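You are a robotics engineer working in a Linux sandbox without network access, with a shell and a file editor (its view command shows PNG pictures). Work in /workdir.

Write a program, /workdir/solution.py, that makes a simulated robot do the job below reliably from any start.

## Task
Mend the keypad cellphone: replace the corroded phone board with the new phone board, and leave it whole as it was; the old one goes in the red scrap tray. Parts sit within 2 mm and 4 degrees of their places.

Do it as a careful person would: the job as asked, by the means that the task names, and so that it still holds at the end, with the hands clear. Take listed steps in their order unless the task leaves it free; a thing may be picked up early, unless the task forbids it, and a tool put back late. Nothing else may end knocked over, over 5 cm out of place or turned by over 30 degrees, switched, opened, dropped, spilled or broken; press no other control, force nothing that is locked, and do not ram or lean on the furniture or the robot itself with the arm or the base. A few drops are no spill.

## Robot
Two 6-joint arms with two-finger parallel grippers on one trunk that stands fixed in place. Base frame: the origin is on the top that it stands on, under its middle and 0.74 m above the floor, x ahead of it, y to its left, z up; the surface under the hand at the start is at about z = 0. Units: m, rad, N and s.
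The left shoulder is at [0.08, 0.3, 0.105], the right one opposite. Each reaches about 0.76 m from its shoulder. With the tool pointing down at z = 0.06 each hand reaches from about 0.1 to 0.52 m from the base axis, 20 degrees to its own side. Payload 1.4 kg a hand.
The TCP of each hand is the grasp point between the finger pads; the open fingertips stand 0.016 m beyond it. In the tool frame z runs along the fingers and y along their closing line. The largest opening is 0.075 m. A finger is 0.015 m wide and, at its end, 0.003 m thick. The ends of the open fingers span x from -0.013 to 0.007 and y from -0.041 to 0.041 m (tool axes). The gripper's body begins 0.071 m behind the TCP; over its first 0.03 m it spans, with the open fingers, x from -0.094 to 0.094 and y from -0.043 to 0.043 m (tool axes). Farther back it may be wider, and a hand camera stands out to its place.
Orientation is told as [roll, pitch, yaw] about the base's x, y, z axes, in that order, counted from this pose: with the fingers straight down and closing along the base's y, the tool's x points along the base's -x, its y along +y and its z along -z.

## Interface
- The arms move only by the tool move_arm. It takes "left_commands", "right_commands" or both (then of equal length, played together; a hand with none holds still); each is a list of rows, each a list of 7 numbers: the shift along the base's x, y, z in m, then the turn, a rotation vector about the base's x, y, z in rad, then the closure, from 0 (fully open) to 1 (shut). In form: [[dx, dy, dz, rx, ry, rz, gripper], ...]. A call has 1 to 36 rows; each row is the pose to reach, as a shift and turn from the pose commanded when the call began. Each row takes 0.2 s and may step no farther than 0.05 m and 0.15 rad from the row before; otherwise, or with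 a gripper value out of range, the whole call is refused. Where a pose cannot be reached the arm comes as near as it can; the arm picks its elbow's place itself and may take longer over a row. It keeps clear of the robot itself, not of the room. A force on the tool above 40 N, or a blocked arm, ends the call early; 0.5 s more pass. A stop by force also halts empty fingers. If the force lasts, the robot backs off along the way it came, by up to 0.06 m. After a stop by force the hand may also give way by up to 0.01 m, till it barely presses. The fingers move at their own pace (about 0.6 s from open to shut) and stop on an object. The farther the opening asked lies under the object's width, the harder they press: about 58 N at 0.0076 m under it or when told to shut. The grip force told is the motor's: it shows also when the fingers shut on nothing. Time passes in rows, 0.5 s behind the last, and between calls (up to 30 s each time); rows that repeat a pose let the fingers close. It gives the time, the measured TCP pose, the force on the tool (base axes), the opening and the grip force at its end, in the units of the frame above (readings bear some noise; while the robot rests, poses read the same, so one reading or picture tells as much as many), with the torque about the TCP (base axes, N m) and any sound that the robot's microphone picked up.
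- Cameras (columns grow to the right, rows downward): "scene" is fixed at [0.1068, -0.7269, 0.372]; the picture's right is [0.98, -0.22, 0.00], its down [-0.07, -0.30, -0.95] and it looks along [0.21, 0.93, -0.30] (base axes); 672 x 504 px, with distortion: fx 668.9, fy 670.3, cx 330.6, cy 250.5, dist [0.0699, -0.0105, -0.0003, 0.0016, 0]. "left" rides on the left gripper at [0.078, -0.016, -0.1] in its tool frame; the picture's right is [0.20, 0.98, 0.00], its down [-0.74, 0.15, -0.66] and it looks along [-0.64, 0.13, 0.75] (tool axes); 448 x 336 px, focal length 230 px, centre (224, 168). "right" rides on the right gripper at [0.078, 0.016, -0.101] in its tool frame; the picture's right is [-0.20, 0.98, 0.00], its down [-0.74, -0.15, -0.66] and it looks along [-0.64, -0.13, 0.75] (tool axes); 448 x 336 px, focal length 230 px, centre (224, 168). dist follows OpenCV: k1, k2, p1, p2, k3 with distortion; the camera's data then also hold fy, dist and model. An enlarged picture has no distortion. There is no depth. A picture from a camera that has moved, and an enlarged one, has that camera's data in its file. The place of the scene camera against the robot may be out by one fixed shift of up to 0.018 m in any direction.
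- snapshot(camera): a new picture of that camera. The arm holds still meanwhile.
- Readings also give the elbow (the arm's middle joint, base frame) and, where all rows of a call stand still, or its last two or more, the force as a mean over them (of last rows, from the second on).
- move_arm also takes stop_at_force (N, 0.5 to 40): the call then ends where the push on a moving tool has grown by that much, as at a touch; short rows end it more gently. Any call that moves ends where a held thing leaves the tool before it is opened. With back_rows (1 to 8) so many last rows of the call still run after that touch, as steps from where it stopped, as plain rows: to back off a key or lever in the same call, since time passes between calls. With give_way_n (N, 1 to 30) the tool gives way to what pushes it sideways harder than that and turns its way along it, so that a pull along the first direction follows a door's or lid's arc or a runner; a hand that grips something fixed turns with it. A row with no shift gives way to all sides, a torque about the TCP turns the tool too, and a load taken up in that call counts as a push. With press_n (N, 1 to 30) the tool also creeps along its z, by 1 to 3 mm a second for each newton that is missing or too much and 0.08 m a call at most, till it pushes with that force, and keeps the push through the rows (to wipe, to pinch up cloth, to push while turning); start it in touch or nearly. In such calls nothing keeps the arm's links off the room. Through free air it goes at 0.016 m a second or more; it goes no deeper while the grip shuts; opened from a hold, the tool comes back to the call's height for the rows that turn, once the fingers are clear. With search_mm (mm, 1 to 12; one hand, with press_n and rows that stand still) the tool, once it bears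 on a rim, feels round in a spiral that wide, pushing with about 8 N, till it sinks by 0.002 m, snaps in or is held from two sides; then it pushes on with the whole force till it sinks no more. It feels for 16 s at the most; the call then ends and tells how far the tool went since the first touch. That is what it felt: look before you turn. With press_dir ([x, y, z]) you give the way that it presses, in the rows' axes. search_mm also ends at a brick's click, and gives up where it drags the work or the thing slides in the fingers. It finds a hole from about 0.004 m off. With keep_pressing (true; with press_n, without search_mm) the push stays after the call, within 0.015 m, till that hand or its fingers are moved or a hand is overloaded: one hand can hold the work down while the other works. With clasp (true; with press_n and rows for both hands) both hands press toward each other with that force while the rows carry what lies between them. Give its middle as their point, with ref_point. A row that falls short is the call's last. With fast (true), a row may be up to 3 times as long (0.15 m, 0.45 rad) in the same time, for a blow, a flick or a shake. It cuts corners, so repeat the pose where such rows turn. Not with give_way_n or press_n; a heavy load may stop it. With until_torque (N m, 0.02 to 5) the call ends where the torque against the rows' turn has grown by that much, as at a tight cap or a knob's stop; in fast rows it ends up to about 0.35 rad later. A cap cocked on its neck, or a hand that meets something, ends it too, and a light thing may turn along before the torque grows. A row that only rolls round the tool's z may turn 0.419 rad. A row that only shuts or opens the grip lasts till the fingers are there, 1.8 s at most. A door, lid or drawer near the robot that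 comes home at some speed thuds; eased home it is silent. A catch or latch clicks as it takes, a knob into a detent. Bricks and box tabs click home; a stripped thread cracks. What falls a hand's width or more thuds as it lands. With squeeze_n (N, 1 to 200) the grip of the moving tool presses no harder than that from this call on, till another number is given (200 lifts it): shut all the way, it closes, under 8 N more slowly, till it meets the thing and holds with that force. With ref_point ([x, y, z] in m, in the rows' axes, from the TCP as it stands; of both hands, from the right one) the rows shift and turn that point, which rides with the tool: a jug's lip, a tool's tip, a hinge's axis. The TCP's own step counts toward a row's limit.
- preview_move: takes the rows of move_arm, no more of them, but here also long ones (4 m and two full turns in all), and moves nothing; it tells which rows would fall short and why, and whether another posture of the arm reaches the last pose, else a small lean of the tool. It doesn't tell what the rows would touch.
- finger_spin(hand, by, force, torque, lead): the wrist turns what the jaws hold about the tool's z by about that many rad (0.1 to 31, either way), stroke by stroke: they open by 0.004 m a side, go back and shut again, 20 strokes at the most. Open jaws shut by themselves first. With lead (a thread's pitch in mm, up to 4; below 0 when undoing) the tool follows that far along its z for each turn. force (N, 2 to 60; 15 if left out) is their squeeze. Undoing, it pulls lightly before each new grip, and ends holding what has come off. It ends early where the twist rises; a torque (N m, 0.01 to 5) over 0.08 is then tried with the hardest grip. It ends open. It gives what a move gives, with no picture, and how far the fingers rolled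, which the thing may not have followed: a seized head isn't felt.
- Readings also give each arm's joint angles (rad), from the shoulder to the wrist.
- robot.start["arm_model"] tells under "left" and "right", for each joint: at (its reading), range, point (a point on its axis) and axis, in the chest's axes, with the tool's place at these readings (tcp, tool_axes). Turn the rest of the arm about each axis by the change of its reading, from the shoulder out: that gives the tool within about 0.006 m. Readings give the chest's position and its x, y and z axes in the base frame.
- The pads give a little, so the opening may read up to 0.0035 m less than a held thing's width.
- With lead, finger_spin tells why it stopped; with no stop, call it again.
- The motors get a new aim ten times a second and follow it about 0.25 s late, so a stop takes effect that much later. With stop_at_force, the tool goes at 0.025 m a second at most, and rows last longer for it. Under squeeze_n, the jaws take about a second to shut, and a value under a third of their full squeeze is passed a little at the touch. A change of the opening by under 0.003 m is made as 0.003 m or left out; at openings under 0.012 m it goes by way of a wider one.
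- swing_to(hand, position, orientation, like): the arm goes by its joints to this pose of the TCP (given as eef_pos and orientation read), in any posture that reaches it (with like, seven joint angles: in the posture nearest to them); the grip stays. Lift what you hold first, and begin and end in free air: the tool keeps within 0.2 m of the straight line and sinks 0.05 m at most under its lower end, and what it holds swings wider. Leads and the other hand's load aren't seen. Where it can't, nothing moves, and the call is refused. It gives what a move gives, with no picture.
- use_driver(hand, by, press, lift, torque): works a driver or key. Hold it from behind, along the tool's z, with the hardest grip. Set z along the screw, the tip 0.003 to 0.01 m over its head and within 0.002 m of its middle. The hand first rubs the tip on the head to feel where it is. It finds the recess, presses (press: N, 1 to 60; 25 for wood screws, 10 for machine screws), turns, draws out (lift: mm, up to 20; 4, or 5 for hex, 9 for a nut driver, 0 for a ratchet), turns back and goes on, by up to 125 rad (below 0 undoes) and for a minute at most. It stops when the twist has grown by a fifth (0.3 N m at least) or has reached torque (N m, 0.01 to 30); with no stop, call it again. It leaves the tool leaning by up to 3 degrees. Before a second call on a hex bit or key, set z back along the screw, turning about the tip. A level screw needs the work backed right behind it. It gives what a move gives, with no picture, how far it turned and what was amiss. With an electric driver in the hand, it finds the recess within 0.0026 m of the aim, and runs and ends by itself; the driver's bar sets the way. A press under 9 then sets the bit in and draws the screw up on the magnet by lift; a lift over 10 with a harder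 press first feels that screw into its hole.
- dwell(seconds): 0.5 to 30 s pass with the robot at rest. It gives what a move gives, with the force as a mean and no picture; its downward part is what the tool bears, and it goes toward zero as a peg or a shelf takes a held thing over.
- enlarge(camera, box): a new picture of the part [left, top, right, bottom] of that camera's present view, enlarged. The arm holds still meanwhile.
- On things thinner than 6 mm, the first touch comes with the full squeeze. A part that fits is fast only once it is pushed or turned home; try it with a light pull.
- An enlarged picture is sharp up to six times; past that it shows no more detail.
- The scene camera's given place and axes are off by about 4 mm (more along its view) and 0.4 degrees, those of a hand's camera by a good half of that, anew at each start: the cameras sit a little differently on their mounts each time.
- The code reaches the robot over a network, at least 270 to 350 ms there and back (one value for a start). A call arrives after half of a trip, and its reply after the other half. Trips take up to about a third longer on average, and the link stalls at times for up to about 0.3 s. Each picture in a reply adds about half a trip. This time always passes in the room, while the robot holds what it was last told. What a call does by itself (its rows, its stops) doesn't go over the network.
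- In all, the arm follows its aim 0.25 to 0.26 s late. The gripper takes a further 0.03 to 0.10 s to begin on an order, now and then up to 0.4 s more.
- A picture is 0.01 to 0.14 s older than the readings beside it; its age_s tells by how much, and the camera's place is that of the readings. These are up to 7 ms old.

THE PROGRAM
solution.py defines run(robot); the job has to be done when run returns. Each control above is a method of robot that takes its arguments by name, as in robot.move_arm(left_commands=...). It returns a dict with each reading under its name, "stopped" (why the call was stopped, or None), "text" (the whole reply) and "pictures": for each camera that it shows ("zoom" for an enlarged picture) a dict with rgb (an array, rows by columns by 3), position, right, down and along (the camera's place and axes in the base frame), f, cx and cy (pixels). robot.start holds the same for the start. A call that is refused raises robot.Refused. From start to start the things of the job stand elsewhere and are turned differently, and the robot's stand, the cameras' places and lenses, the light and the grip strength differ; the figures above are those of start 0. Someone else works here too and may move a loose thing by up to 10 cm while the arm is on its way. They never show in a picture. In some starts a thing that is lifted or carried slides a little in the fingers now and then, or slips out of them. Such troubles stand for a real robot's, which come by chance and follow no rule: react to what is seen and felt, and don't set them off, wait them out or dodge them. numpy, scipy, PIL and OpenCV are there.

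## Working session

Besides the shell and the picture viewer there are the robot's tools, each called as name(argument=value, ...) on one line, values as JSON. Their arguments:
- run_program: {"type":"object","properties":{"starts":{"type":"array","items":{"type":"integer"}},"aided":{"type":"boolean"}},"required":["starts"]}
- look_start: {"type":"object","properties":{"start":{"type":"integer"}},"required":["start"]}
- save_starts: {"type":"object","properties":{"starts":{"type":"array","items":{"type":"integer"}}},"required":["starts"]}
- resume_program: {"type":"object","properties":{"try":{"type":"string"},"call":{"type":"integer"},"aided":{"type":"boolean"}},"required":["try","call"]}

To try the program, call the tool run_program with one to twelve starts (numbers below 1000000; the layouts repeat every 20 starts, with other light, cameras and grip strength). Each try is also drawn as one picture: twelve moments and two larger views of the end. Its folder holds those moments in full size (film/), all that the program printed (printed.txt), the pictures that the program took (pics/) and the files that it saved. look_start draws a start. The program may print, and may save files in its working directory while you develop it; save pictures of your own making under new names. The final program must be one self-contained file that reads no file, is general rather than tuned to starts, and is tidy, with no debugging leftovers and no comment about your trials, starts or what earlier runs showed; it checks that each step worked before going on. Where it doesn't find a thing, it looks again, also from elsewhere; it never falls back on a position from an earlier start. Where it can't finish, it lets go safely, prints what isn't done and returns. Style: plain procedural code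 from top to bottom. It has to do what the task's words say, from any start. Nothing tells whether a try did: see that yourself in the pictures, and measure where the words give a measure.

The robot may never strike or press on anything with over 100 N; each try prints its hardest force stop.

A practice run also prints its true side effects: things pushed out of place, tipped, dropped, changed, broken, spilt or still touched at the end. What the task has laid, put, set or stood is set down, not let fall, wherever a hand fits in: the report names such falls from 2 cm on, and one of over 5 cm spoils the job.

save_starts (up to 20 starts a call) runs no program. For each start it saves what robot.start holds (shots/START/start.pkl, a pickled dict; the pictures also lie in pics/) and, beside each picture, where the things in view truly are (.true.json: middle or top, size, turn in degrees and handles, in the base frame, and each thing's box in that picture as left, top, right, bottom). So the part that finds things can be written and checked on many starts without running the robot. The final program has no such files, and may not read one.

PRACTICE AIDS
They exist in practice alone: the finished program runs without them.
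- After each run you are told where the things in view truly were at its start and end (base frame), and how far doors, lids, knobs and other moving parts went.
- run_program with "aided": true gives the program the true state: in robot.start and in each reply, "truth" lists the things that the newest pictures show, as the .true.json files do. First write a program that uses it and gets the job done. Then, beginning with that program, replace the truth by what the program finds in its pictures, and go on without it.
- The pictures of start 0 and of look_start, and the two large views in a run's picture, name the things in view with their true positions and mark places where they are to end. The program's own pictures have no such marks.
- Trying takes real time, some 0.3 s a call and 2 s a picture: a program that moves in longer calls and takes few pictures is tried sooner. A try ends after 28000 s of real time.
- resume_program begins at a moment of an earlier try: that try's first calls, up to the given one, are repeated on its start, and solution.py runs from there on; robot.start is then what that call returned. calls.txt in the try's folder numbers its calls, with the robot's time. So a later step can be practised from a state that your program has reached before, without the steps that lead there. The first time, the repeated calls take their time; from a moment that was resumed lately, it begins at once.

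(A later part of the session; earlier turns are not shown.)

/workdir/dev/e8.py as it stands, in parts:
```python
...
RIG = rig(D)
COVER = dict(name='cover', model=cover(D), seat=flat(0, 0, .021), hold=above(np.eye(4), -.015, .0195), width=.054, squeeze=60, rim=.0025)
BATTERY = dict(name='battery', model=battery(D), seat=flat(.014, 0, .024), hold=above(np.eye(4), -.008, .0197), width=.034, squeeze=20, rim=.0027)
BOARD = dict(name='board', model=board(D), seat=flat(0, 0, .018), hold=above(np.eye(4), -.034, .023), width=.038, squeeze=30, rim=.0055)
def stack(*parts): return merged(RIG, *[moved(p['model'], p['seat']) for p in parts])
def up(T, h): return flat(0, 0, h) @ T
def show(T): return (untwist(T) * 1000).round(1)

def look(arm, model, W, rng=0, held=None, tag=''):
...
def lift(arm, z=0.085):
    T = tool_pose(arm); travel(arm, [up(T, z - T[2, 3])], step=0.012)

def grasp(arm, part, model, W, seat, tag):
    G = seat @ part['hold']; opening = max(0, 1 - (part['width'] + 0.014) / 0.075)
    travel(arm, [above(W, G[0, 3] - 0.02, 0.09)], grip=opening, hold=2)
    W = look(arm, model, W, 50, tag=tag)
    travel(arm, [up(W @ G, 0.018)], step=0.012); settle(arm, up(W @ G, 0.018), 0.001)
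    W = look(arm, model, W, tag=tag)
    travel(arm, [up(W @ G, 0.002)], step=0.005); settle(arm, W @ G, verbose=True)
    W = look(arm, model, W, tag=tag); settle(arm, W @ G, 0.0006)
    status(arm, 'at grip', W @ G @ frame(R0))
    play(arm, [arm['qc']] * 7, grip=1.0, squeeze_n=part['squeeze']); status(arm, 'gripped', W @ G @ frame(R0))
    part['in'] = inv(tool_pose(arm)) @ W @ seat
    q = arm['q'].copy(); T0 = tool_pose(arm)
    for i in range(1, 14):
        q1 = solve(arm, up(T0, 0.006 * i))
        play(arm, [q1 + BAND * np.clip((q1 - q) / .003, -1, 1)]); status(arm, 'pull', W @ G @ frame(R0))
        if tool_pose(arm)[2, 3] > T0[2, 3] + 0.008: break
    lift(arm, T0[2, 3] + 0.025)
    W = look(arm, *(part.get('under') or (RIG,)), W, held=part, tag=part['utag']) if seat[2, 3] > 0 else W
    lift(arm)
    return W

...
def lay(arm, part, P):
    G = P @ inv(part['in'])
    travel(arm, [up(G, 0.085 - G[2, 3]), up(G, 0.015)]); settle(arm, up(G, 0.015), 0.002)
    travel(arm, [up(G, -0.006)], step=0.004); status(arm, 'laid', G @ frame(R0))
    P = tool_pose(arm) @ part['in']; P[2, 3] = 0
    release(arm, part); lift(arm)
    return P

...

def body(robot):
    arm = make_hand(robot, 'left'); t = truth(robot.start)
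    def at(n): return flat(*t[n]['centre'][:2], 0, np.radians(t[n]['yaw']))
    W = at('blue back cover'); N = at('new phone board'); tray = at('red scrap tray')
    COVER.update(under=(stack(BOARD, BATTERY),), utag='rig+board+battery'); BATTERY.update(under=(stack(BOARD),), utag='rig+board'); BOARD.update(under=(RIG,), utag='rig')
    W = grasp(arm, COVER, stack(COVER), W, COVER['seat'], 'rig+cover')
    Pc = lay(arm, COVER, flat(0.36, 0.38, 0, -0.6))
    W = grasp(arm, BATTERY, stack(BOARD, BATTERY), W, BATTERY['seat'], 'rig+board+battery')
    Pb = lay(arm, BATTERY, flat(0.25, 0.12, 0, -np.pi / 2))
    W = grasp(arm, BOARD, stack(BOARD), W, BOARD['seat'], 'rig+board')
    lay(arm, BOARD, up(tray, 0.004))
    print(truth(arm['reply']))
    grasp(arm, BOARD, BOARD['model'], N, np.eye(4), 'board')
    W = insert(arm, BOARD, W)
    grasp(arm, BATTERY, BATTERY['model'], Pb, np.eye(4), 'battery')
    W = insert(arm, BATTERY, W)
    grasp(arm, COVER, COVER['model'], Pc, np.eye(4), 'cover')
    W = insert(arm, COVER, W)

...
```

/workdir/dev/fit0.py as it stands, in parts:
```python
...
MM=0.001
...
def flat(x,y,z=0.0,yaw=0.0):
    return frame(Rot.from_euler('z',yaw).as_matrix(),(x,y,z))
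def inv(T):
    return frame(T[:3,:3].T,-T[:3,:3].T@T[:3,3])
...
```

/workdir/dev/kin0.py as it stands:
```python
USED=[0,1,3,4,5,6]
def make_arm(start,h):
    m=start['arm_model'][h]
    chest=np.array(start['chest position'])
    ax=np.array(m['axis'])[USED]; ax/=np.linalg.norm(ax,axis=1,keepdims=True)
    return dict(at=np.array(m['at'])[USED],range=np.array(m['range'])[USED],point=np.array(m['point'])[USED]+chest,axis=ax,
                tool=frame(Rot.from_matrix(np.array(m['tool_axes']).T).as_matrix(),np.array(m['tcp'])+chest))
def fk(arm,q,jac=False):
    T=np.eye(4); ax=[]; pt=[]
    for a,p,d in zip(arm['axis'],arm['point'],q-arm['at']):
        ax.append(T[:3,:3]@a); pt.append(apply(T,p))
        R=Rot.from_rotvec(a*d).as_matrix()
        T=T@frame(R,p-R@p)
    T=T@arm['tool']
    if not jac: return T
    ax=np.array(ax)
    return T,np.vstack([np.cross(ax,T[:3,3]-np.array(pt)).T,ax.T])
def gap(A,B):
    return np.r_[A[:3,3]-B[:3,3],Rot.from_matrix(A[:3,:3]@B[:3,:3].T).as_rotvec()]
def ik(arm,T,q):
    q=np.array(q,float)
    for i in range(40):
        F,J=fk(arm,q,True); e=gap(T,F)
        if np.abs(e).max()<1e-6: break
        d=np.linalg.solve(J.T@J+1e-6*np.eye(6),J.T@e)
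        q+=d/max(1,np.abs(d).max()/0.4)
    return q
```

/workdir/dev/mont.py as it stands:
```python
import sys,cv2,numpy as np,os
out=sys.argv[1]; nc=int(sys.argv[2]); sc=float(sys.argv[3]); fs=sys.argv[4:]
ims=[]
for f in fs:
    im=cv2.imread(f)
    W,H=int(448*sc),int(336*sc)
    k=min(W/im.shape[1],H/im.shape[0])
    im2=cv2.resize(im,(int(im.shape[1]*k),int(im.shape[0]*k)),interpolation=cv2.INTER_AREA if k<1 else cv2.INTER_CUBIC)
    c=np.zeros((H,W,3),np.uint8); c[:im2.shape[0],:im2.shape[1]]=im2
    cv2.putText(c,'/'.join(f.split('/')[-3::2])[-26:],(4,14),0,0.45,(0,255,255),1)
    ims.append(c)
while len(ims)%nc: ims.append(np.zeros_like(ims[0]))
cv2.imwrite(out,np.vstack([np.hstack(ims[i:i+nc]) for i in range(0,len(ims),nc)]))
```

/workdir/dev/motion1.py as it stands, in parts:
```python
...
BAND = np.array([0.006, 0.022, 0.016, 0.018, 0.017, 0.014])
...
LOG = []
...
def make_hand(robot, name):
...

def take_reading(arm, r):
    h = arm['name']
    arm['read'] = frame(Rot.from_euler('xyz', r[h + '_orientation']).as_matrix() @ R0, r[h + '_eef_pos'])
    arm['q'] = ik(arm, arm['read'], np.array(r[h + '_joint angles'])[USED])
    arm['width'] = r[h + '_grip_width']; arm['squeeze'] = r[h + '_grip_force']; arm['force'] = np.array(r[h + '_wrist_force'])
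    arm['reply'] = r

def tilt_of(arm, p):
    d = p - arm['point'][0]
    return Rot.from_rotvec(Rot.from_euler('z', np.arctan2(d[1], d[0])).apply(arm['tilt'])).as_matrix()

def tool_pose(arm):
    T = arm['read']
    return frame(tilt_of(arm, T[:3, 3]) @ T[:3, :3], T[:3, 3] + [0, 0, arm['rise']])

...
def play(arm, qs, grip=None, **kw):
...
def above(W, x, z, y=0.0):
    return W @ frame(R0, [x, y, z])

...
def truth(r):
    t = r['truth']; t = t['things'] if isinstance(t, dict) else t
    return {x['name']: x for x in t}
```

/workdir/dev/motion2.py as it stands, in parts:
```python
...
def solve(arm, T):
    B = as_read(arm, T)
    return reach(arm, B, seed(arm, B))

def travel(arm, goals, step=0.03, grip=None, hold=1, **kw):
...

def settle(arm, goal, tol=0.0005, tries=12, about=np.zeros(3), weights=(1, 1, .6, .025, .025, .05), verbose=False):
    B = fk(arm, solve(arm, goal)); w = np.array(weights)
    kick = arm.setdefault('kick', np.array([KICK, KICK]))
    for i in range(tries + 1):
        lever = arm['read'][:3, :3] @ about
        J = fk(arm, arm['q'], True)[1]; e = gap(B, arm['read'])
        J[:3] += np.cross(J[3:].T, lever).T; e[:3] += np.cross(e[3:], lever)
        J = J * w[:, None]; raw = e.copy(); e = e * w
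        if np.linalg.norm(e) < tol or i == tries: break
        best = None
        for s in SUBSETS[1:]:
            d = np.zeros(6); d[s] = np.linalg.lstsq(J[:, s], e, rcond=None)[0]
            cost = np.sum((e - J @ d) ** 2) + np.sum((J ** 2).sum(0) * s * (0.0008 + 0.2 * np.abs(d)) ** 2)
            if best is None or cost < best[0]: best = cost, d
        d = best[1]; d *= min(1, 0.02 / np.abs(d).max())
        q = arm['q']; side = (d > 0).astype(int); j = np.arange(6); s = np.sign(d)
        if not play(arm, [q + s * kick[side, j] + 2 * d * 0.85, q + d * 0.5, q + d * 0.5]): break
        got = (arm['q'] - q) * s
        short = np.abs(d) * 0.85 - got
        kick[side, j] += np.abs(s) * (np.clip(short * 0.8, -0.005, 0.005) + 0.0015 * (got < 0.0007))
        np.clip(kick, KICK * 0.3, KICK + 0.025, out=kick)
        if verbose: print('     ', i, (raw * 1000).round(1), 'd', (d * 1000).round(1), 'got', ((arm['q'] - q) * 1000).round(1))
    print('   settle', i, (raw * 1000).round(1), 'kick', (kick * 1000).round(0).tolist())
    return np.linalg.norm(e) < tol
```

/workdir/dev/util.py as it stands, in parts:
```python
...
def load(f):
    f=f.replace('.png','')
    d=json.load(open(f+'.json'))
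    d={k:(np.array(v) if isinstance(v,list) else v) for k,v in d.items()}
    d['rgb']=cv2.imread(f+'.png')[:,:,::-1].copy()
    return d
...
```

View /workdir/pics/a.png

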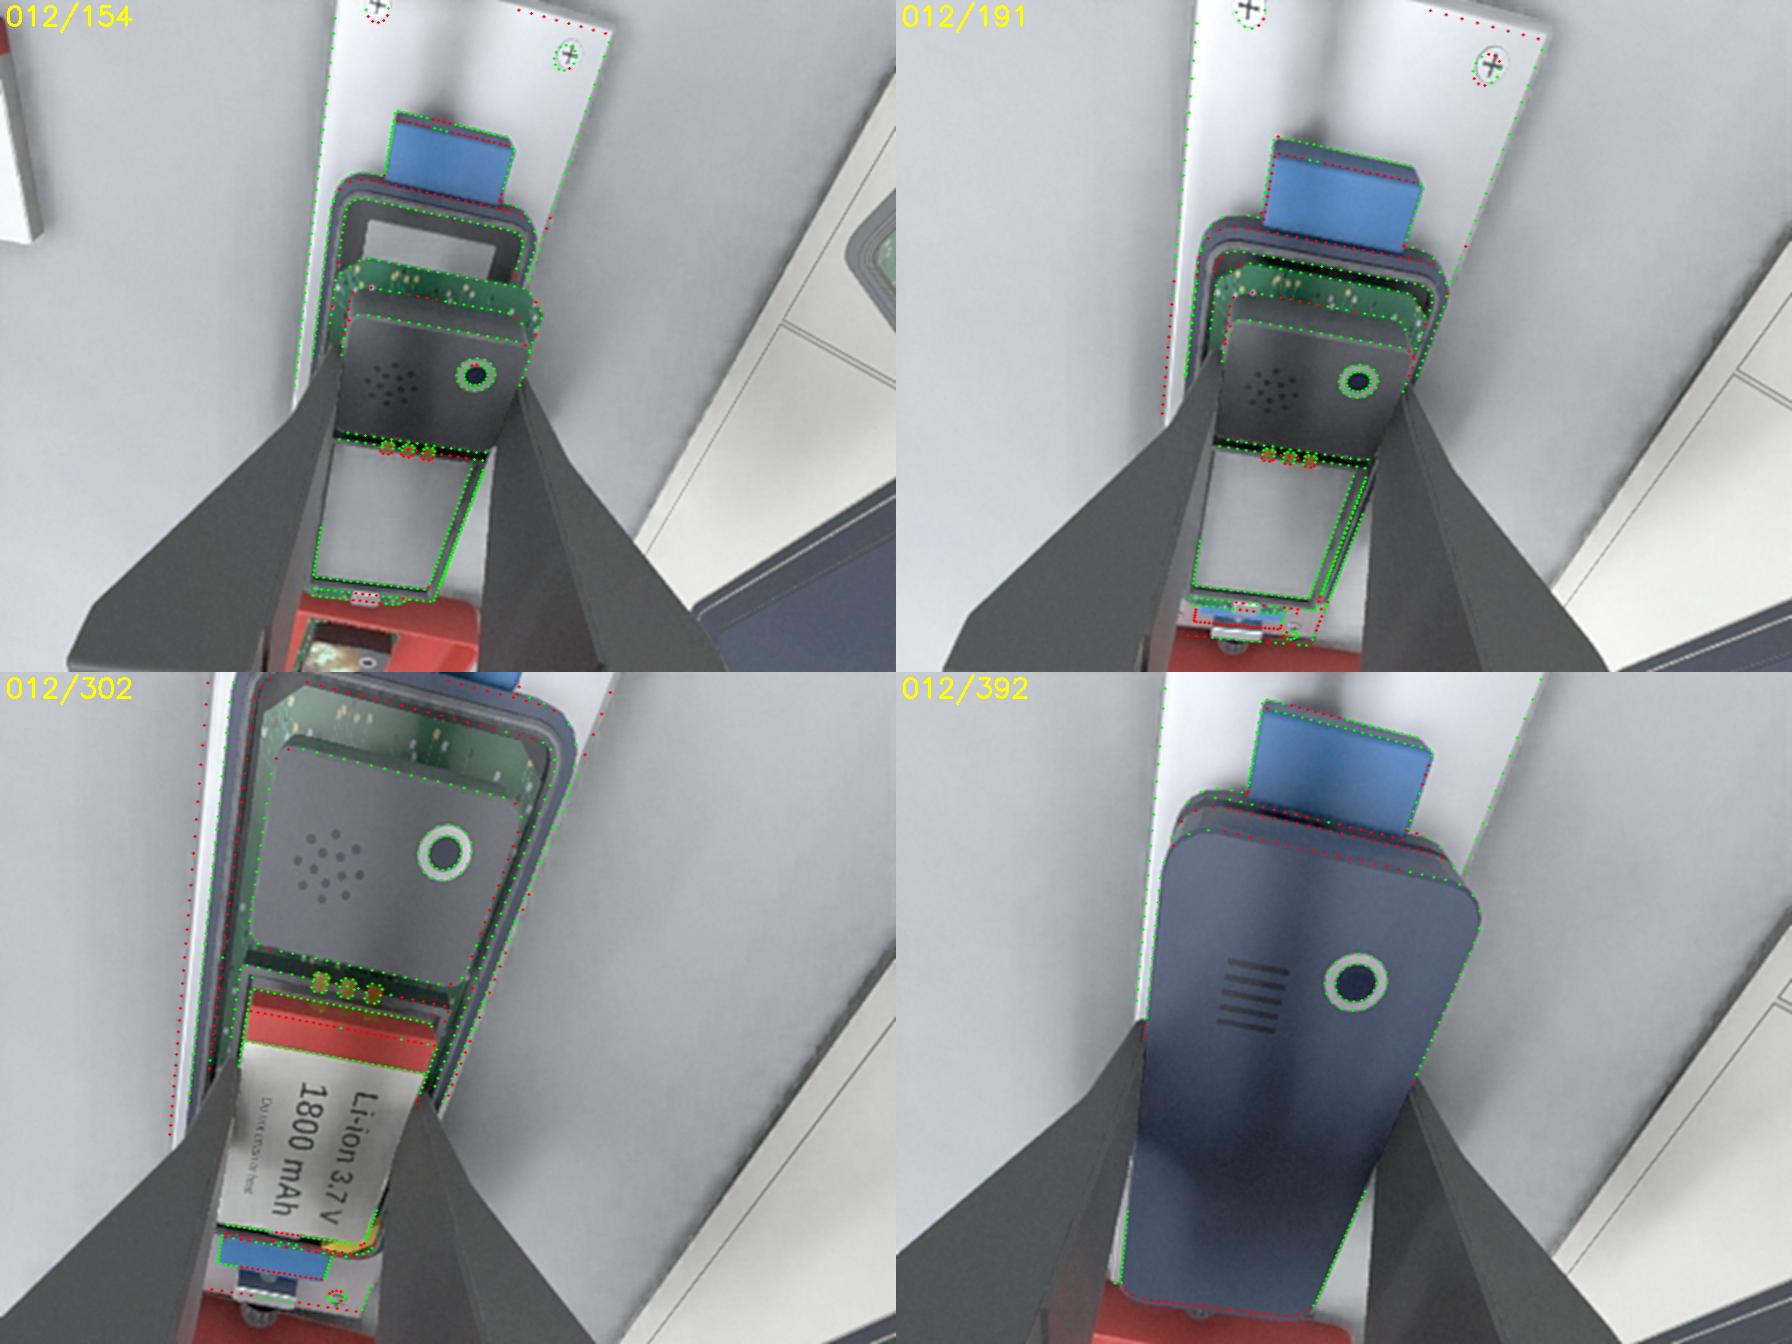

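```bash
cd /workdir; grep -E "^      |settle" runs/012_start18/printed.txt | cut -c1-200 | sed -n '1,28p;95,150p'
```

```text
   settle 2 [ 0.5 -0.7 -0.3  3.7 -6.4 -0.8] kick [[15.0, 34.0, 29.0, 36.0, 30.0, 19.0], [15.0, 34.0, 27.0, 33.0, 29.0, 19.0]]
      0 [  1.6  -2.8  -2.4  -2.  -10.1  -2.7] d [  0.    5.3   0.  -13.5  -7.3  -2.1] got [ -2.5   9.5  -4.4 -10.1  -5.   -0.3]
      1 [-0.9 -1.   0.3  5.1 -9.2 -4.7] d [3.5 0.  0.  0.  0.  0.7] got [ 1.7 -0.1  1.  -0.9 -0.  -0.3]
      2 [-0.5 -0.5  0.5  5.1 -9.2 -2.7] d [ 0.  -1.6  0.   0.  -3.8  0. ] got [-0.7 -1.2  1.5 -1.5 -1.6 -0.6]
      3 [-0.5 -0.5  0.5  7.1 -9.2 -2.7] d [ 0.  -1.6  0.   0.  -3.7  0. ] got [-1.3  1.3 -2.8  2.1 -4.2  0.7]
      4 [ -0.5  -0.2   0.4  10.  -12.3  -4.6] d [ 0.  -1.4  0.   1.9 -2.9 -3.8] got [ 0.1  0.4 -0.1  1.5 -1.3 -2.9]
      5 [ -0.2  -0.2   0.5  10.  -14.3  -1.5] d [ 0.  -1.5  0.   0.  -1.2  0. ] got [-0.3 -0.6  0.6 -1.3 -1.6  0.7]
      6 [ -0.2  -0.    0.5  12.  -14.3  -2.5] d [ 0.  -1.2  0.   0.   0.   0. ] got [ 1.  -0.2 -0.1  0.3 -0.  -1. ]
      7 [  0.    0.3   0.4  12.  -14.3  -0.5] d [0.  0.  0.  0.  2.2 1.5] got [-0.4 -0.3  0.7 -0.8  2.8 -0.4]
      8 [ -0.4  -0.2   0.4  10.  -12.3  -0.6] d [ 0.  -1.1  0.   0.  -1.5  2.3] got [-0.6  0.4 -0.8  0.8 -2.8  1.4]
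      9 [ -0.2  -0.    0.4  12.  -14.3  -2.5] d [ 0. -1.  0.  0.  0.  0.] got [ 0.2 -1.   1.2 -1.3 -1.7 -1.8]
      10 [ -0.1   0.3   0.4  14.  -14.3  -0.4] d [0.  0.  0.  0.  2.  2.3] got [ 0.9 -0.4  0.6 -0.6  2.9  2.9]
      11 [ -0.1   0.2   0.3  12.  -12.3  -2.6] d [0.  0.  0.  0.  1.1 0. ] got [-0.4  0.1 -0.1  0.1 -0.  -0.4]
   settle 12 [ -0.2   0.1   0.3  12.  -12.3  -2.6] kick [[15.0, 47.0, 29.0, 37.0, 31.0, 22.0], [16.0, 30.0, 27.0, 33.0, 30.0, 24.0]]
   settle 12 [-0.1 -0.3 -0.2 28.2 -9.1  0.4] kick [[15.0, 47.0, 29.0, 40.0, 31.0, 22.0], [16.0, 32.0, 27.0, 33.0, 27.0, 24.0]]
   settle 3 [-0.4  0.7 -1.8 -0.3  6.3  1.2] kick [[15.0, 37.0, 24.0, 36.0, 26.0, 22.0], [16.0, 27.0, 25.0, 29.0, 28.0, 24.0]]
   settle 1 [ 0.1 -0.8 -0.   5.8 -3.9 -2. ] kick [[15.0, 37.0, 24.0, 37.0, 25.0, 22.0], [16.0, 27.0, 25.0, 29.0, 28.0, 24.0]]
      0 [ 1.  -1.8 -3.1  0.3 -7.7 -3.7] d [ 0.   7.4  0.  -9.4 -4.8 -3.2] got [-0.9  4.2 -0.3 -7.9 -1.9 -3.8]
      1 [-0.5 -0.7 -1.4  4.3 -5.7 -0.8] d [ 0.   3.2  0.  -1.2 -5.1  0. ] got [-1.4  0.1  0.2 -1.5 -2.9  0.6]
      2 [-0.7 -0.6 -1.2  7.3 -6.8 -2.7] d [ 0.   2.7  0.   0.  -5.3  0. ] got [-0.2  1.4 -0.4  0.7 -2.7 -1.2]
      3 [-0.4 -0.4 -0.7  8.2 -9.8 -1.6] d [ 0.   1.5  0.   0.  -3.3  0. ] got [ 0.8 -0.4  0.6 -0.2  0.   0.8]
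      4 [-0.1 -0.2 -0.7  8.2 -9.8 -1.6] d [ 0.   1.6  0.   0.  -1.6 -2.3] got [-1.   0.8  0.9  0.2 -4.1 -2. ]
      5 [  0.3  -0.2  -0.1  10.1 -13.8  -0.5] d [ 0.   0.   0.  -1.6  0.   0. ] got [ 0.8  1.6 -2.1  1.8  1.6  0.8]
      6 [  0.3  -0.1  -0.1   8.1 -13.8  -0.5] d [ 0.   0.   0.  -1.2  0.  -1.1] got [-0.9 -0.7  0.8 -1.3 -1.6 -0.9]
   settle 7 [  0.1  -0.1  -0.1  10.1 -13.8  -0.5] kick [[15.0, 37.0, 24.0, 40.0, 31.0, 21.0], [16.0, 36.0, 25.0, 29.0, 28.0, 24.0]]
   settle 1 [-0.  -0.2  0.4  5.  -8.4  1.7] kick [[15.0, 37.0, 24.0, 39.0, 31.0, 20.0], [16.0, 36.0, 25.0, 29.0, 28.0, 24.0]]
   settle 1 [-0.2 -1.3  0.2  0.5 -8.3 -2.7] kick [[15.0, 36.0, 24.0, 39.0, 28.0, 20.0], [16.0, 36.0, 25.0, 29.0, 28.0, 25.0]]
   settle 1 [-0.6 -0.1 -0.5  6.7  1.2 -1.7] kick [[15.0, 36.0, 24.0, 38.0, 29.0, 21.0], [16.0, 36.0, 25.0, 29.0, 28.0, 25.0]]
      7 [ -0.1   0.6  -0.  -21.8 -12.7  -1.2] d [0.  0.  0.  1.3 2.  0. ] got [-0.2 -0.4  0.7  2.6  0.3 -0.3]
      8 [  0.5  -0.1  -0.1 -23.8 -14.7  -1.1] d [ 0.   0.   0.  -1.5  0.  -2.7] got [-0.2 -1.5  1.5 -5.3 -0.4 -6.1]
      9 [ -0.5   0.6  -0.2 -19.8 -10.7   4.7] d [0.  0.  0.  2.5 0.  3.3] got [ 0.3 -0.6  1.4  4.6  0.5  4.2]
      10 [  0.8  -0.4  -0.2 -23.8 -14.6   0.9] d [ 0.   0.   0.  -3.4  0.  -0.8] got [ 0.8  1.2 -2.  -2.1 -0.3  0.8]
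      11 [  0.3   0.6  -0.1 -21.8 -12.7   0.8] d [0. 0. 0. 0. 3. 0.] got [ 0.6 -0.5  0.9 -0.   3.6 -0.2]
   settle 12 [  0.1   0.1  -0.2 -24.8 -10.6   1.7] kick [[19.0, 34.0, 26.0, 45.0, 36.0, 26.0], [16.0, 30.0, 32.0, 32.0, 32.0, 22.0]]
      0 [ -1.1  -0.5  -1.1 -12.8  -5.2  -7.7] d [ 0.   1.1  2.3  0.  -6.6 -8. ] got [-1.1  1.   5.7  0.6 -8.9 -7.7]
      1 [  0.9  -0.7   0.6 -10.1 -16.2  -1.3] d [ 0.  -2.2  0.  -3.8  0.  -1. ] got [ 1.4 -1.2  1.8 -5.   0.9 -0.5]
      2 [  0.4   0.1   0.7  -8.1 -12.2   0.6] d [ 0.  -2.2  0.   0.   1.9  0. ] got [-1.  -0.3  0.3 -1.2  3.4  1.2]
      3 [ -0.4  -0.5   0.7 -10.   -9.2  -1.5] d [ 0.  -1.9  0.   0.  -3.3  0. ] got [-1.7 -1.4  2.1 -0.7 -4.9 -2. ]
      4 [  0.   -0.5   0.7  -6.  -12.3  -1.4] d [ 0.  -2.3  0.   0.  -2.5 -2.7] got [-0.5  1.6 -2.2  2.  -1.8 -5.7]
      5 [ -0.1  -0.4   0.8  -5.1 -14.3   3.7] d [ 0.  -2.5  0.   0.  -1.8  2.7] got [-0.3 -0.2  0.2  0.8 -3.6  4.5]
      6 [  0.6  -0.2   0.8  -3.2 -17.4  -1.2] d [ 0.  -2.3  0.  -1.6  1.3 -0.8] got [ 2.6  0.3 -0.7 -2.   1.9 -0.2]
      7 [  0.5   0.8   0.8  -3.1 -14.4   1.7] d [ 0.  -1.7  0.   0.   5.4  3.8] got [ 0.7  0.6 -1.   1.6  5.   6. ]
      8 [  0.4   0.2   0.6  -8.  -12.3  -3.4] d [ 0.  -1.7  0.   0.   1.9 -2.9] got [ 0.7 -0.3  0.7 -0.5  3.  -4.2]
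      9 [  0.1  -0.    0.6 -10.  -10.2   1.5] d [ 0.  -1.8  0.   0.   0.   0. ] got [-0.4 -1.1  0.7 -0.8 -1.6 -0.5]
      10 [  0.1   0.1   0.4  -8.  -10.2   1.5] d [ 0.  -1.2  0.   0.   0.   0. ] got [-0.  -0.7  0.7 -0.   0.  -0. ]
      11 [  0.2   0.    0.3  -8.  -10.2   1.5] d [ 0.  -1.1  0.   0.   0.   0. ] got [-0.7 -1.1  1.  -1.4  1.2  0.4]
   settle 12 [-0.3 -0.3  0.1 -7.9 -8.2  0.4] kick [[19.0, 56.0, 26.0, 43.0, 30.0, 25.0], [16.0, 30.0, 29.0, 32.0, 29.0, 18.0]]
      0 [  0.2  -0.4  -0.2 -10.6 -21.4   7.3] d [ 0.   0.   0.  -2.7  0.   7.4] got [ 0.7  1.9 -2.6 -2.7  0.9  6.8]
      1 [ -0.5   0.5  -0.   -9.5 -18.5   1.2] d [0.  0.  0.  2.5 0.  0. ] got [-0.2  0.4 -0.5  1.7 -1.2 -0.3]
      2 [ -0.1   0.4  -0.   -9.5 -20.5   1.2] d [0.  0.  0.  0.  1.9 4.1] got [ 0.5 -1.2  1.6 -1.5  2.   1.7]
      3 [ -0.2   0.3  -0.1 -10.5 -18.5   0.2] d [0.  0.  0.  1.1 0.  0. ] got [0. 0. 0. 0. 0. 0.]
      4 [ -0.2   0.3  -0.1 -10.5 -18.5   0.2] d [0.  0.  0.  1.1 0.  0. ] got [-0.5 -0.2  0.3 -0.1  0.  -0.5]
      5 [ -0.3   0.1  -0.1 -10.5 -18.5   0.2] d [0.  0.  0.  0.  0.  2.5] got [-0.6  1.  -1.6  0.4 -0.1  3.4]
      6 [ -0.5   0.1  -0.1 -10.4 -18.5  -3.8] d [ 0.   0.   0.   2.  -1.5 -3.4] got [-0.3 -1.   0.5  1.5 -0.6 -2.4]
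      7 [ -0.3  -0.2  -0.4 -10.5 -19.5  -1.8] d [ 0.   0.   0.   0.  -1.6  0. ] got [ 0.7  0.9 -1.2  0.4 -1.4  0.6]
      8 [ -0.1   0.3  -0.3  -9.5 -20.5  -1.8] d [0.  0.  0.  0.  1.3 0. ] got [ 0.1  1.7 -2.8  2.3  1.6  0.2]
      9 [ -0.3   0.2  -0.4 -11.5 -20.4  -1.8] d [0.  0.  1.1 0.  0.  0. ] got [-0.4 -1.1  1.9 -0.7  0.  -0.4]
      10 [ -0.2  -0.1  -0.4 -11.5 -20.4  -1.8] d [ 0.  0.  0.  0.  0. -0.] got [-0.1  0.9 -1.5  0.6  0.  -0.1]
      11 [ -0.4   0.   -0.4 -11.5 -20.4  -1.8] d [ 0.   1.1  0.   0.  -1.1  0. ] got [ 0.7 -1.3  1.9 -1.2 -0.7 -1.4]
   settle 12 [ -0.    0.2  -0.4 -10.5 -20.5   0.2] kick [[19.0, 56.0, 26.0, 42.0, 32.0, 27.0], [16.0, 33.0, 28.0, 37.0, 28.0, 18.0]]
   settle 5 [  0.1   0.2  -0.3  -9.4 -21.5   1.3] kick [[19.0, 56.0, 26.0, 48.0, 32.0, 27.0], [16.0, 33.0, 28.0, 37.0, 33.0, 19.0]]
   settle 5 [ -0.5  -0.4  -1.1 -10.4 -20.4   1.3] kick [[19.0, 56.0, 26.0, 47.0, 40.0, 27.0], [16.0, 49.0, 28.0, 37.0, 33.0, 19.0]]
   settle 5 [ -0.8  -0.6  -2.5 -12.5 -27.4  -0.6] kick [[19.0, 56.0, 26.0, 54.0, 51.0, 30.0], [16.0, 59.0, 28.0, 37.0, 33.0, 19.0]]
   settle 2 [ 0.4 -0.2  0.2  3.3 -3.5 -3.1] kick [[19.0, 56.0, 29.0, 49.0, 51.0, 32.0], [16.0, 59.0, 28.0, 36.0, 32.0, 17.0]]
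      0 [  2.5   0.   -2.4   0.9 -13.6  -5. ] d [  0.    6.8   0.  -12.1  -3.6  -4.7] got [ 0.4 15.9 -0.8 -7.4 -4.9 -2.6]
      1 [  1.6   0.7   2.2   7.2 -20.3  -2. ] d [ 0.  -8.4  0.  -3.9  2.1 -1.6] got [  0.5 -20.   -1.7  -5.1   2.7  -3.4]
      2 [-1.9 -0.4 -3.6 -0.6  5.5  1.9] d [ 0.  10.6  3.   0.   0.   1.6] got [-0.5 22.2 -0.4  0.1  2.2  1.4]
      3 [  0.   -0.5   2.4   1.4 -16.4  -0. ] d [ 0.  -8.8  0.   3.5 -2.9  0. ] got [ -2.2 -21.    0.2   1.1 -10.   -0.1]
      4 [-1.6  0.2 -3.1  7.4  4.9 -2. ] d [ 0.  11.6  0.   2.2  3.2  0. ] got [ 5.1 22.6 -2.7  4.8  5.   1. ]
      5 [  0.3   1.3   2.3   7.1 -20.3   2. ] d [ 0.  -7.5  0.   0.   7.3  0. ] got [ -0.2 -14.5   2.6  -1.6   6.3   0.8]
      6 [-0.2  0.1 -1.3 -1.6 -8.3  1. ] d [ 0.   4.1  0.   0.   0.  -1.7] got [-0.8 12.4 -2.3  2.  -0.7 -3.7]
      7 [  0.5   0.    1.6   1.3 -20.    4. ] d [ 0.  -6.3  0.   0.   0.   3.2] got [-0.4 -9.3  0.6 -1.2 -0.   1.6]
      8 [ -0.3  -0.2  -0.8  -0.5 -10.3   2. ] d [0.  2.7 0.  0.  0.  2.7] got [-0.1  8.7 -0.3  1.4  0.   3.9]
      9 [  0.8   0.1   1.5   1.4 -20.   -2. ] d [ 0.  -5.8  0.  -1.3  0.  -0.8] got [ 0.9 -1.9  0.8 -1.8  0.  -5.1]
      10 [  0.3   0.1   1.2   0.8 -17.2   4. ] d [ 0.  -4.6  0.   0.   0.   2.5] got [-0.1 -6.   0.1 -1.2 -0.   1.9]
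      11 [ -0.4   0.   -0.4  -0.5 -10.3   2. ] d [0.  1.7 0.  0.  0.  2.2] got [ 0.1  2.7 -1.5  1.6  0.   4.1]
   settle 12 [ -0.2   0.2   0.    0.  -13.1  -2. ] kick [[19.0, 38.0, 29.0, 49.0, 45.0, 26.0], [16.0, 33.0, 32.0, 35.0, 29.0, 15.0]]
   settle 0 [ -0.1   0.3   0.1  -2.8 -12.9  -1.6] kick [[19.0, 38.0, 29.0, 49.0, 45.0, 26.0], [16.0, 33.0, 32.0, 35.0, 29.0, 15.0]]
   settle 3 [  0.6  -0.3   0.9 -18.4   1.6   3.4] kick [[19.0, 47.0, 28.0, 49.0, 45.0, 25.0], [16.0, 33.0, 32.0, 36.0, 32.0, 22.0]]
      0 [  0.3  -2.4  -4.3 -20.    5.3  -5.2] d [ 0.  10.8  0.  -9.4 -9.9 -5. ] got [  2.6  12.7  -0.8  -7.2 -13.7  -1.6]
      1 [  1.5   1.1   0.5 -12.1  -6.7  -0.6] d [ 0.  -1.1  0.  -1.6  9.3 -1. ] got [-0.4  0.6 -0.9 -2.4  9.6 -2.3]
      2 [ -0.4   0.1   0.4 -18.    1.4   1. ] d [0.  0.  0.  1.2 0.  2.1] got [ 0.6 -0.1 -0.1  4.9  1.4  2.5]
      3 [  0.6  -0.7   0.3 -22.1  -1.6  -0.9] d [ 0.  -1.   0.  -3.2 -1.2 -1. ] got [-0.3  0.1 -0.5 -8.5 -7.  -3. ]
      4 [ -0.6   1.7   0.4 -11.    1.3   2. ] d [0.  0.  0.  5.6 5.3 1.8] got [-0.9  0.7 -0.6  4.3  4.2 -0. ]
```

```bash
cd /workdir; grep -o "'white battery': {[^}]*}" runs/012_start18/printed.txt; python dev/mont.py pics/a.png 3 1.4 runs/012_start18/pics/{302,319,323,328,329,230,223,413,419}_zoom.png; python - <<'E'
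import pickle,numpy as np
np.set_printoptions(precision=2, suppress=True, linewidth=220)
L=pickle.load(open('/workdir/runs/011_start18/log.pkl','rb'))
M=[l for l in L if l[0]=='move'][-160:]; P=[l for l in L if l[0]=='pulse']
raw=np.array([l[3]['left_joint angles'] for l in M])[:,[0,1,3,4,5,6]]; ik=np.array([l[2] for l in M]); A=np.array([l[2] for l in P])[1:]
print(raw[:3]*1000)
for j in range(6): k=A[:,j]==0; print(j,(np.diff(raw[:,j])[k]*1000).std().round(2),(np.diff(ik[:,j])[k]*1000).std().round(2), ((raw-ik)[:,j]*1000).mean().round(2),((raw-ik)[:,j]*1000).std().round(2))
E
```

```text
'white battery': {'name': 'white battery', 'centre': [0.376, 0.065, 0.028], 'size': [0.053, 0.034, 0.008], 'yaw': -90.0, 'tilt': 0, 'foot_top_z': [0.024, 0.032]}
[[ 637.  471. 1386. 1299. 1571. -925.]
 [ 641.  471. 1386. 1297. 1569. -932.]
 [ 641.  471. 1386. 1299. 1567. -932.]]
0 1.11 0.83 -0.05 0.65
1 0.53 0.93 -0.19 1.0
2 0.46 1.34 -0.03 1.21
3 0.91 1.45 0.37 1.11
4 0.7 0.78 0.02 0.77
5 0.53 0.86 -0.03 0.81
```

View /workdir/pics/a.png

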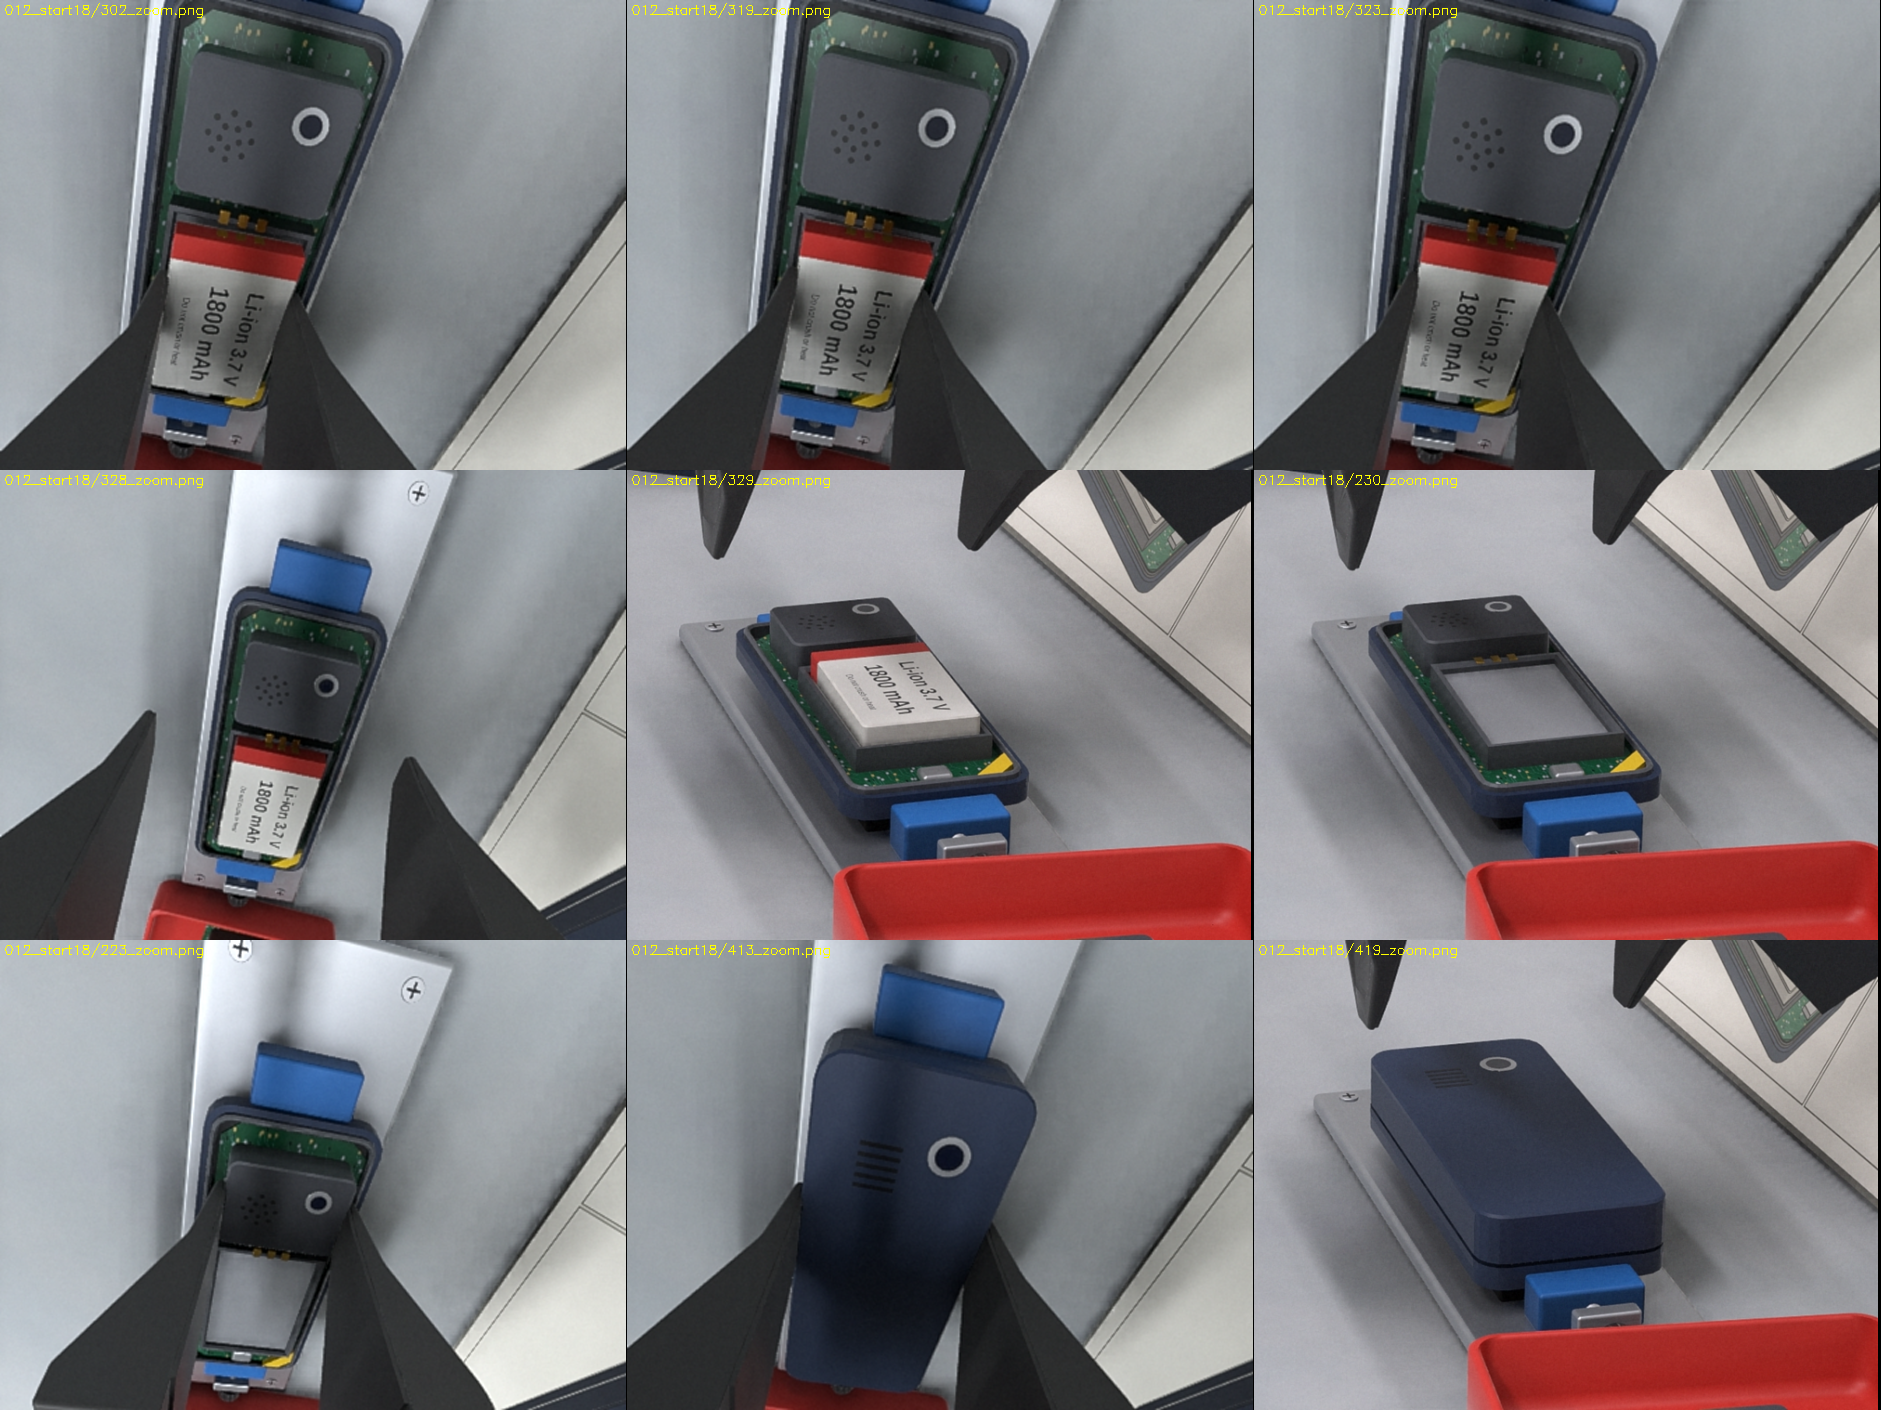

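```bash
cd /workdir; python - <<'E'
import re
s=open('dev/motion2.py').read()
s+='''
def take_reading(arm, r):
    h = arm['name']
    q = np.array(r[h + '_joint angles'])[USED]
    F, J = fk(arm, q, True)
    arm['q'] = q + np.linalg.pinv(J[:3]) @ (np.array(r[h + '_eef_pos']) - F[:3, 3])
    arm['read'] = fk(arm, arm['q'])
    arm['width'] = r[h + '_grip_width']; arm['squeeze'] = r[h + '_grip_force']; arm['force'] = np.array(r[h + '_wrist_force'])
    arm['reply'] = r
'''
s=s.replace("if np.linalg.norm(e) < tol or i == tries: break","if np.linalg.norm(np.r_[e[:3], e[3:5] * 0.5, e[5]]) < tol or i == tries: break")
open('dev/motion2.py','w').write(s)
s=open('dev/e8.py').read()
s=s[:s.index('def body(robot)')]
s=s.replace("verbose=True","verbose=False")
s=s.replace("    q = arm['q'].copy(); T0 = tool_pose(arm)\n    for i in range(1, 14):","    if probe: capture(arm, part, W @ seat)\n    q = arm['q'].copy(); T0 = tool_pose(arm)\n    for i in range(1, 14):")
s=s.replace("def grasp(arm, part, model, W, seat, tag):","def grasp(arm, part, model, W, seat, tag, probe=False):")
s+='''
def pull(arm):
    q = arm['q'].copy(); T0 = tool_pose(arm)
    for i in range(1, 14):
        q1 = solve(arm, up(T0, 0.006 * i))
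        play(arm, [q1 + BAND * np.clip((q1 - q) / .003, -1, 1)])
        if tool_pose(arm)[2, 3] > T0[2, 3] + 0.008: break

def capture(arm, part, S):
    hin = part['in'].copy()
    def err(): return show(inv(S) @ tool_pose(arm) @ hin)
    for off in [(0,0,0),(1,0,0),(-1,0,0),(0,1,0),(0,-1,0),(1.8,0,0),(-1.8,0,0),(0,1.8,0),(0,-1.8,0),(2.8,0,0),(0,-2.8,0),(0,0,.03),(0,0,0)]:
        pull(arm)
        def goal(h): return S @ flat(off[0] * MM, off[1] * MM, h, off[2]) @ inv(hin)
        settle(arm, goal(part['rim'] + .003), 0.0004, about=hin[:3, 3])
        settle(arm, goal(part['rim'] + .001), 0.0004, 5, about=hin[:3, 3])
        print('OFF', part['name'], off, 'hover', err())
        q = arm['q'].copy(); qs = []
        q1 = solve(arm, goal(-0.003)); lead = BAND * np.clip((q1 - q) / .006, -1, 1)
        play(arm, [q + lead * .8] + [q + (q1 - q) * k + lead for k in (.2, .4, .6, .8, 1, 1)]); print('OFF     down ', err(), arm['force'])
        qs = []
        for a in np.arange(16) * np.pi / 4:
            q2 = solve(arm, goal(-0.005) @ flat(0.005 * np.cos(a), 0.005 * np.sin(a)))
            qs.append(q2 + lead + 0.7 * BAND * np.clip((q2 - solve(arm, goal(-0.005))) / .012, -1, 1))
        play(arm, qs + [q1 + lead] * 2); print('OFF     wiggle', err(), arm['force'])
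        play(arm, [arm['q']])

def body(robot):
    arm = make_hand(robot, 'left'); t = truth(robot.start)
    def at(n): return flat(*t[n]['centre'][:2], 0, np.radians(t[n]['yaw']))
    W = at('blue back cover'); N = at('new phone board'); tray = at('red scrap tray')
    COVER.update(under=(stack(BOARD, BATTERY),), utag='rig+board+battery'); BATTERY.update(under=(stack(BOARD),), utag='rig+board'); BOARD.update(under=(RIG,), utag='rig')
    def views(model, tag):
        for x, z, yaw in ((-0.06, 0.07, 0), (-0.02, 0.065, 0.7), (0.0, 0.07, 1.4), (-0.01, 0.065, -0.6), (0.02, 0.09, 2.2), (-0.03, 0.10, 0.3)):
            lift(arm); travel(arm, [above(W @ flat(0, 0, 0, yaw), x, 0.085), above(W @ flat(0, 0, 0, yaw), x, z)], hold=2, grip=0.0)
            look(arm, model, W, 40, tag=tag)
        lift(arm)
    views(stack(COVER), 'rig+cover')
    W = grasp(arm, COVER, stack(COVER), W, COVER['seat'], 'rig+cover', True)
    Pc = lay(arm, COVER, flat(0.36, 0.38, 0, -0.6))
    views(stack(BOARD, BATTERY), 'rig+board+battery')
    W = grasp(arm, BATTERY, stack(BOARD, BATTERY), W, BATTERY['seat'], 'rig+board+battery', True)
    Pb = lay(arm, BATTERY, flat(0.22, 0.3, 0, -np.pi / 2))
    views(stack(BOARD), 'rig+board')
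    W = grasp(arm, BOARD, stack(BOARD), W, BOARD['seat'], 'rig+board', True)
    lay(arm, BOARD, flat(0.24, 0.08, 0, -np.pi / 2))
    views(RIG, 'rig')

def run(robot):
    try: body(robot)
    finally: pickle.dump(LOG, open('log.pkl', 'wb'))
'''
open('dev/e9.py','w').write(s)
E
cd dev; cat fit0.py kin0.py models2.py motion1.py motion2.py e9.py > ../solution.py
```

```text
(no output)
```

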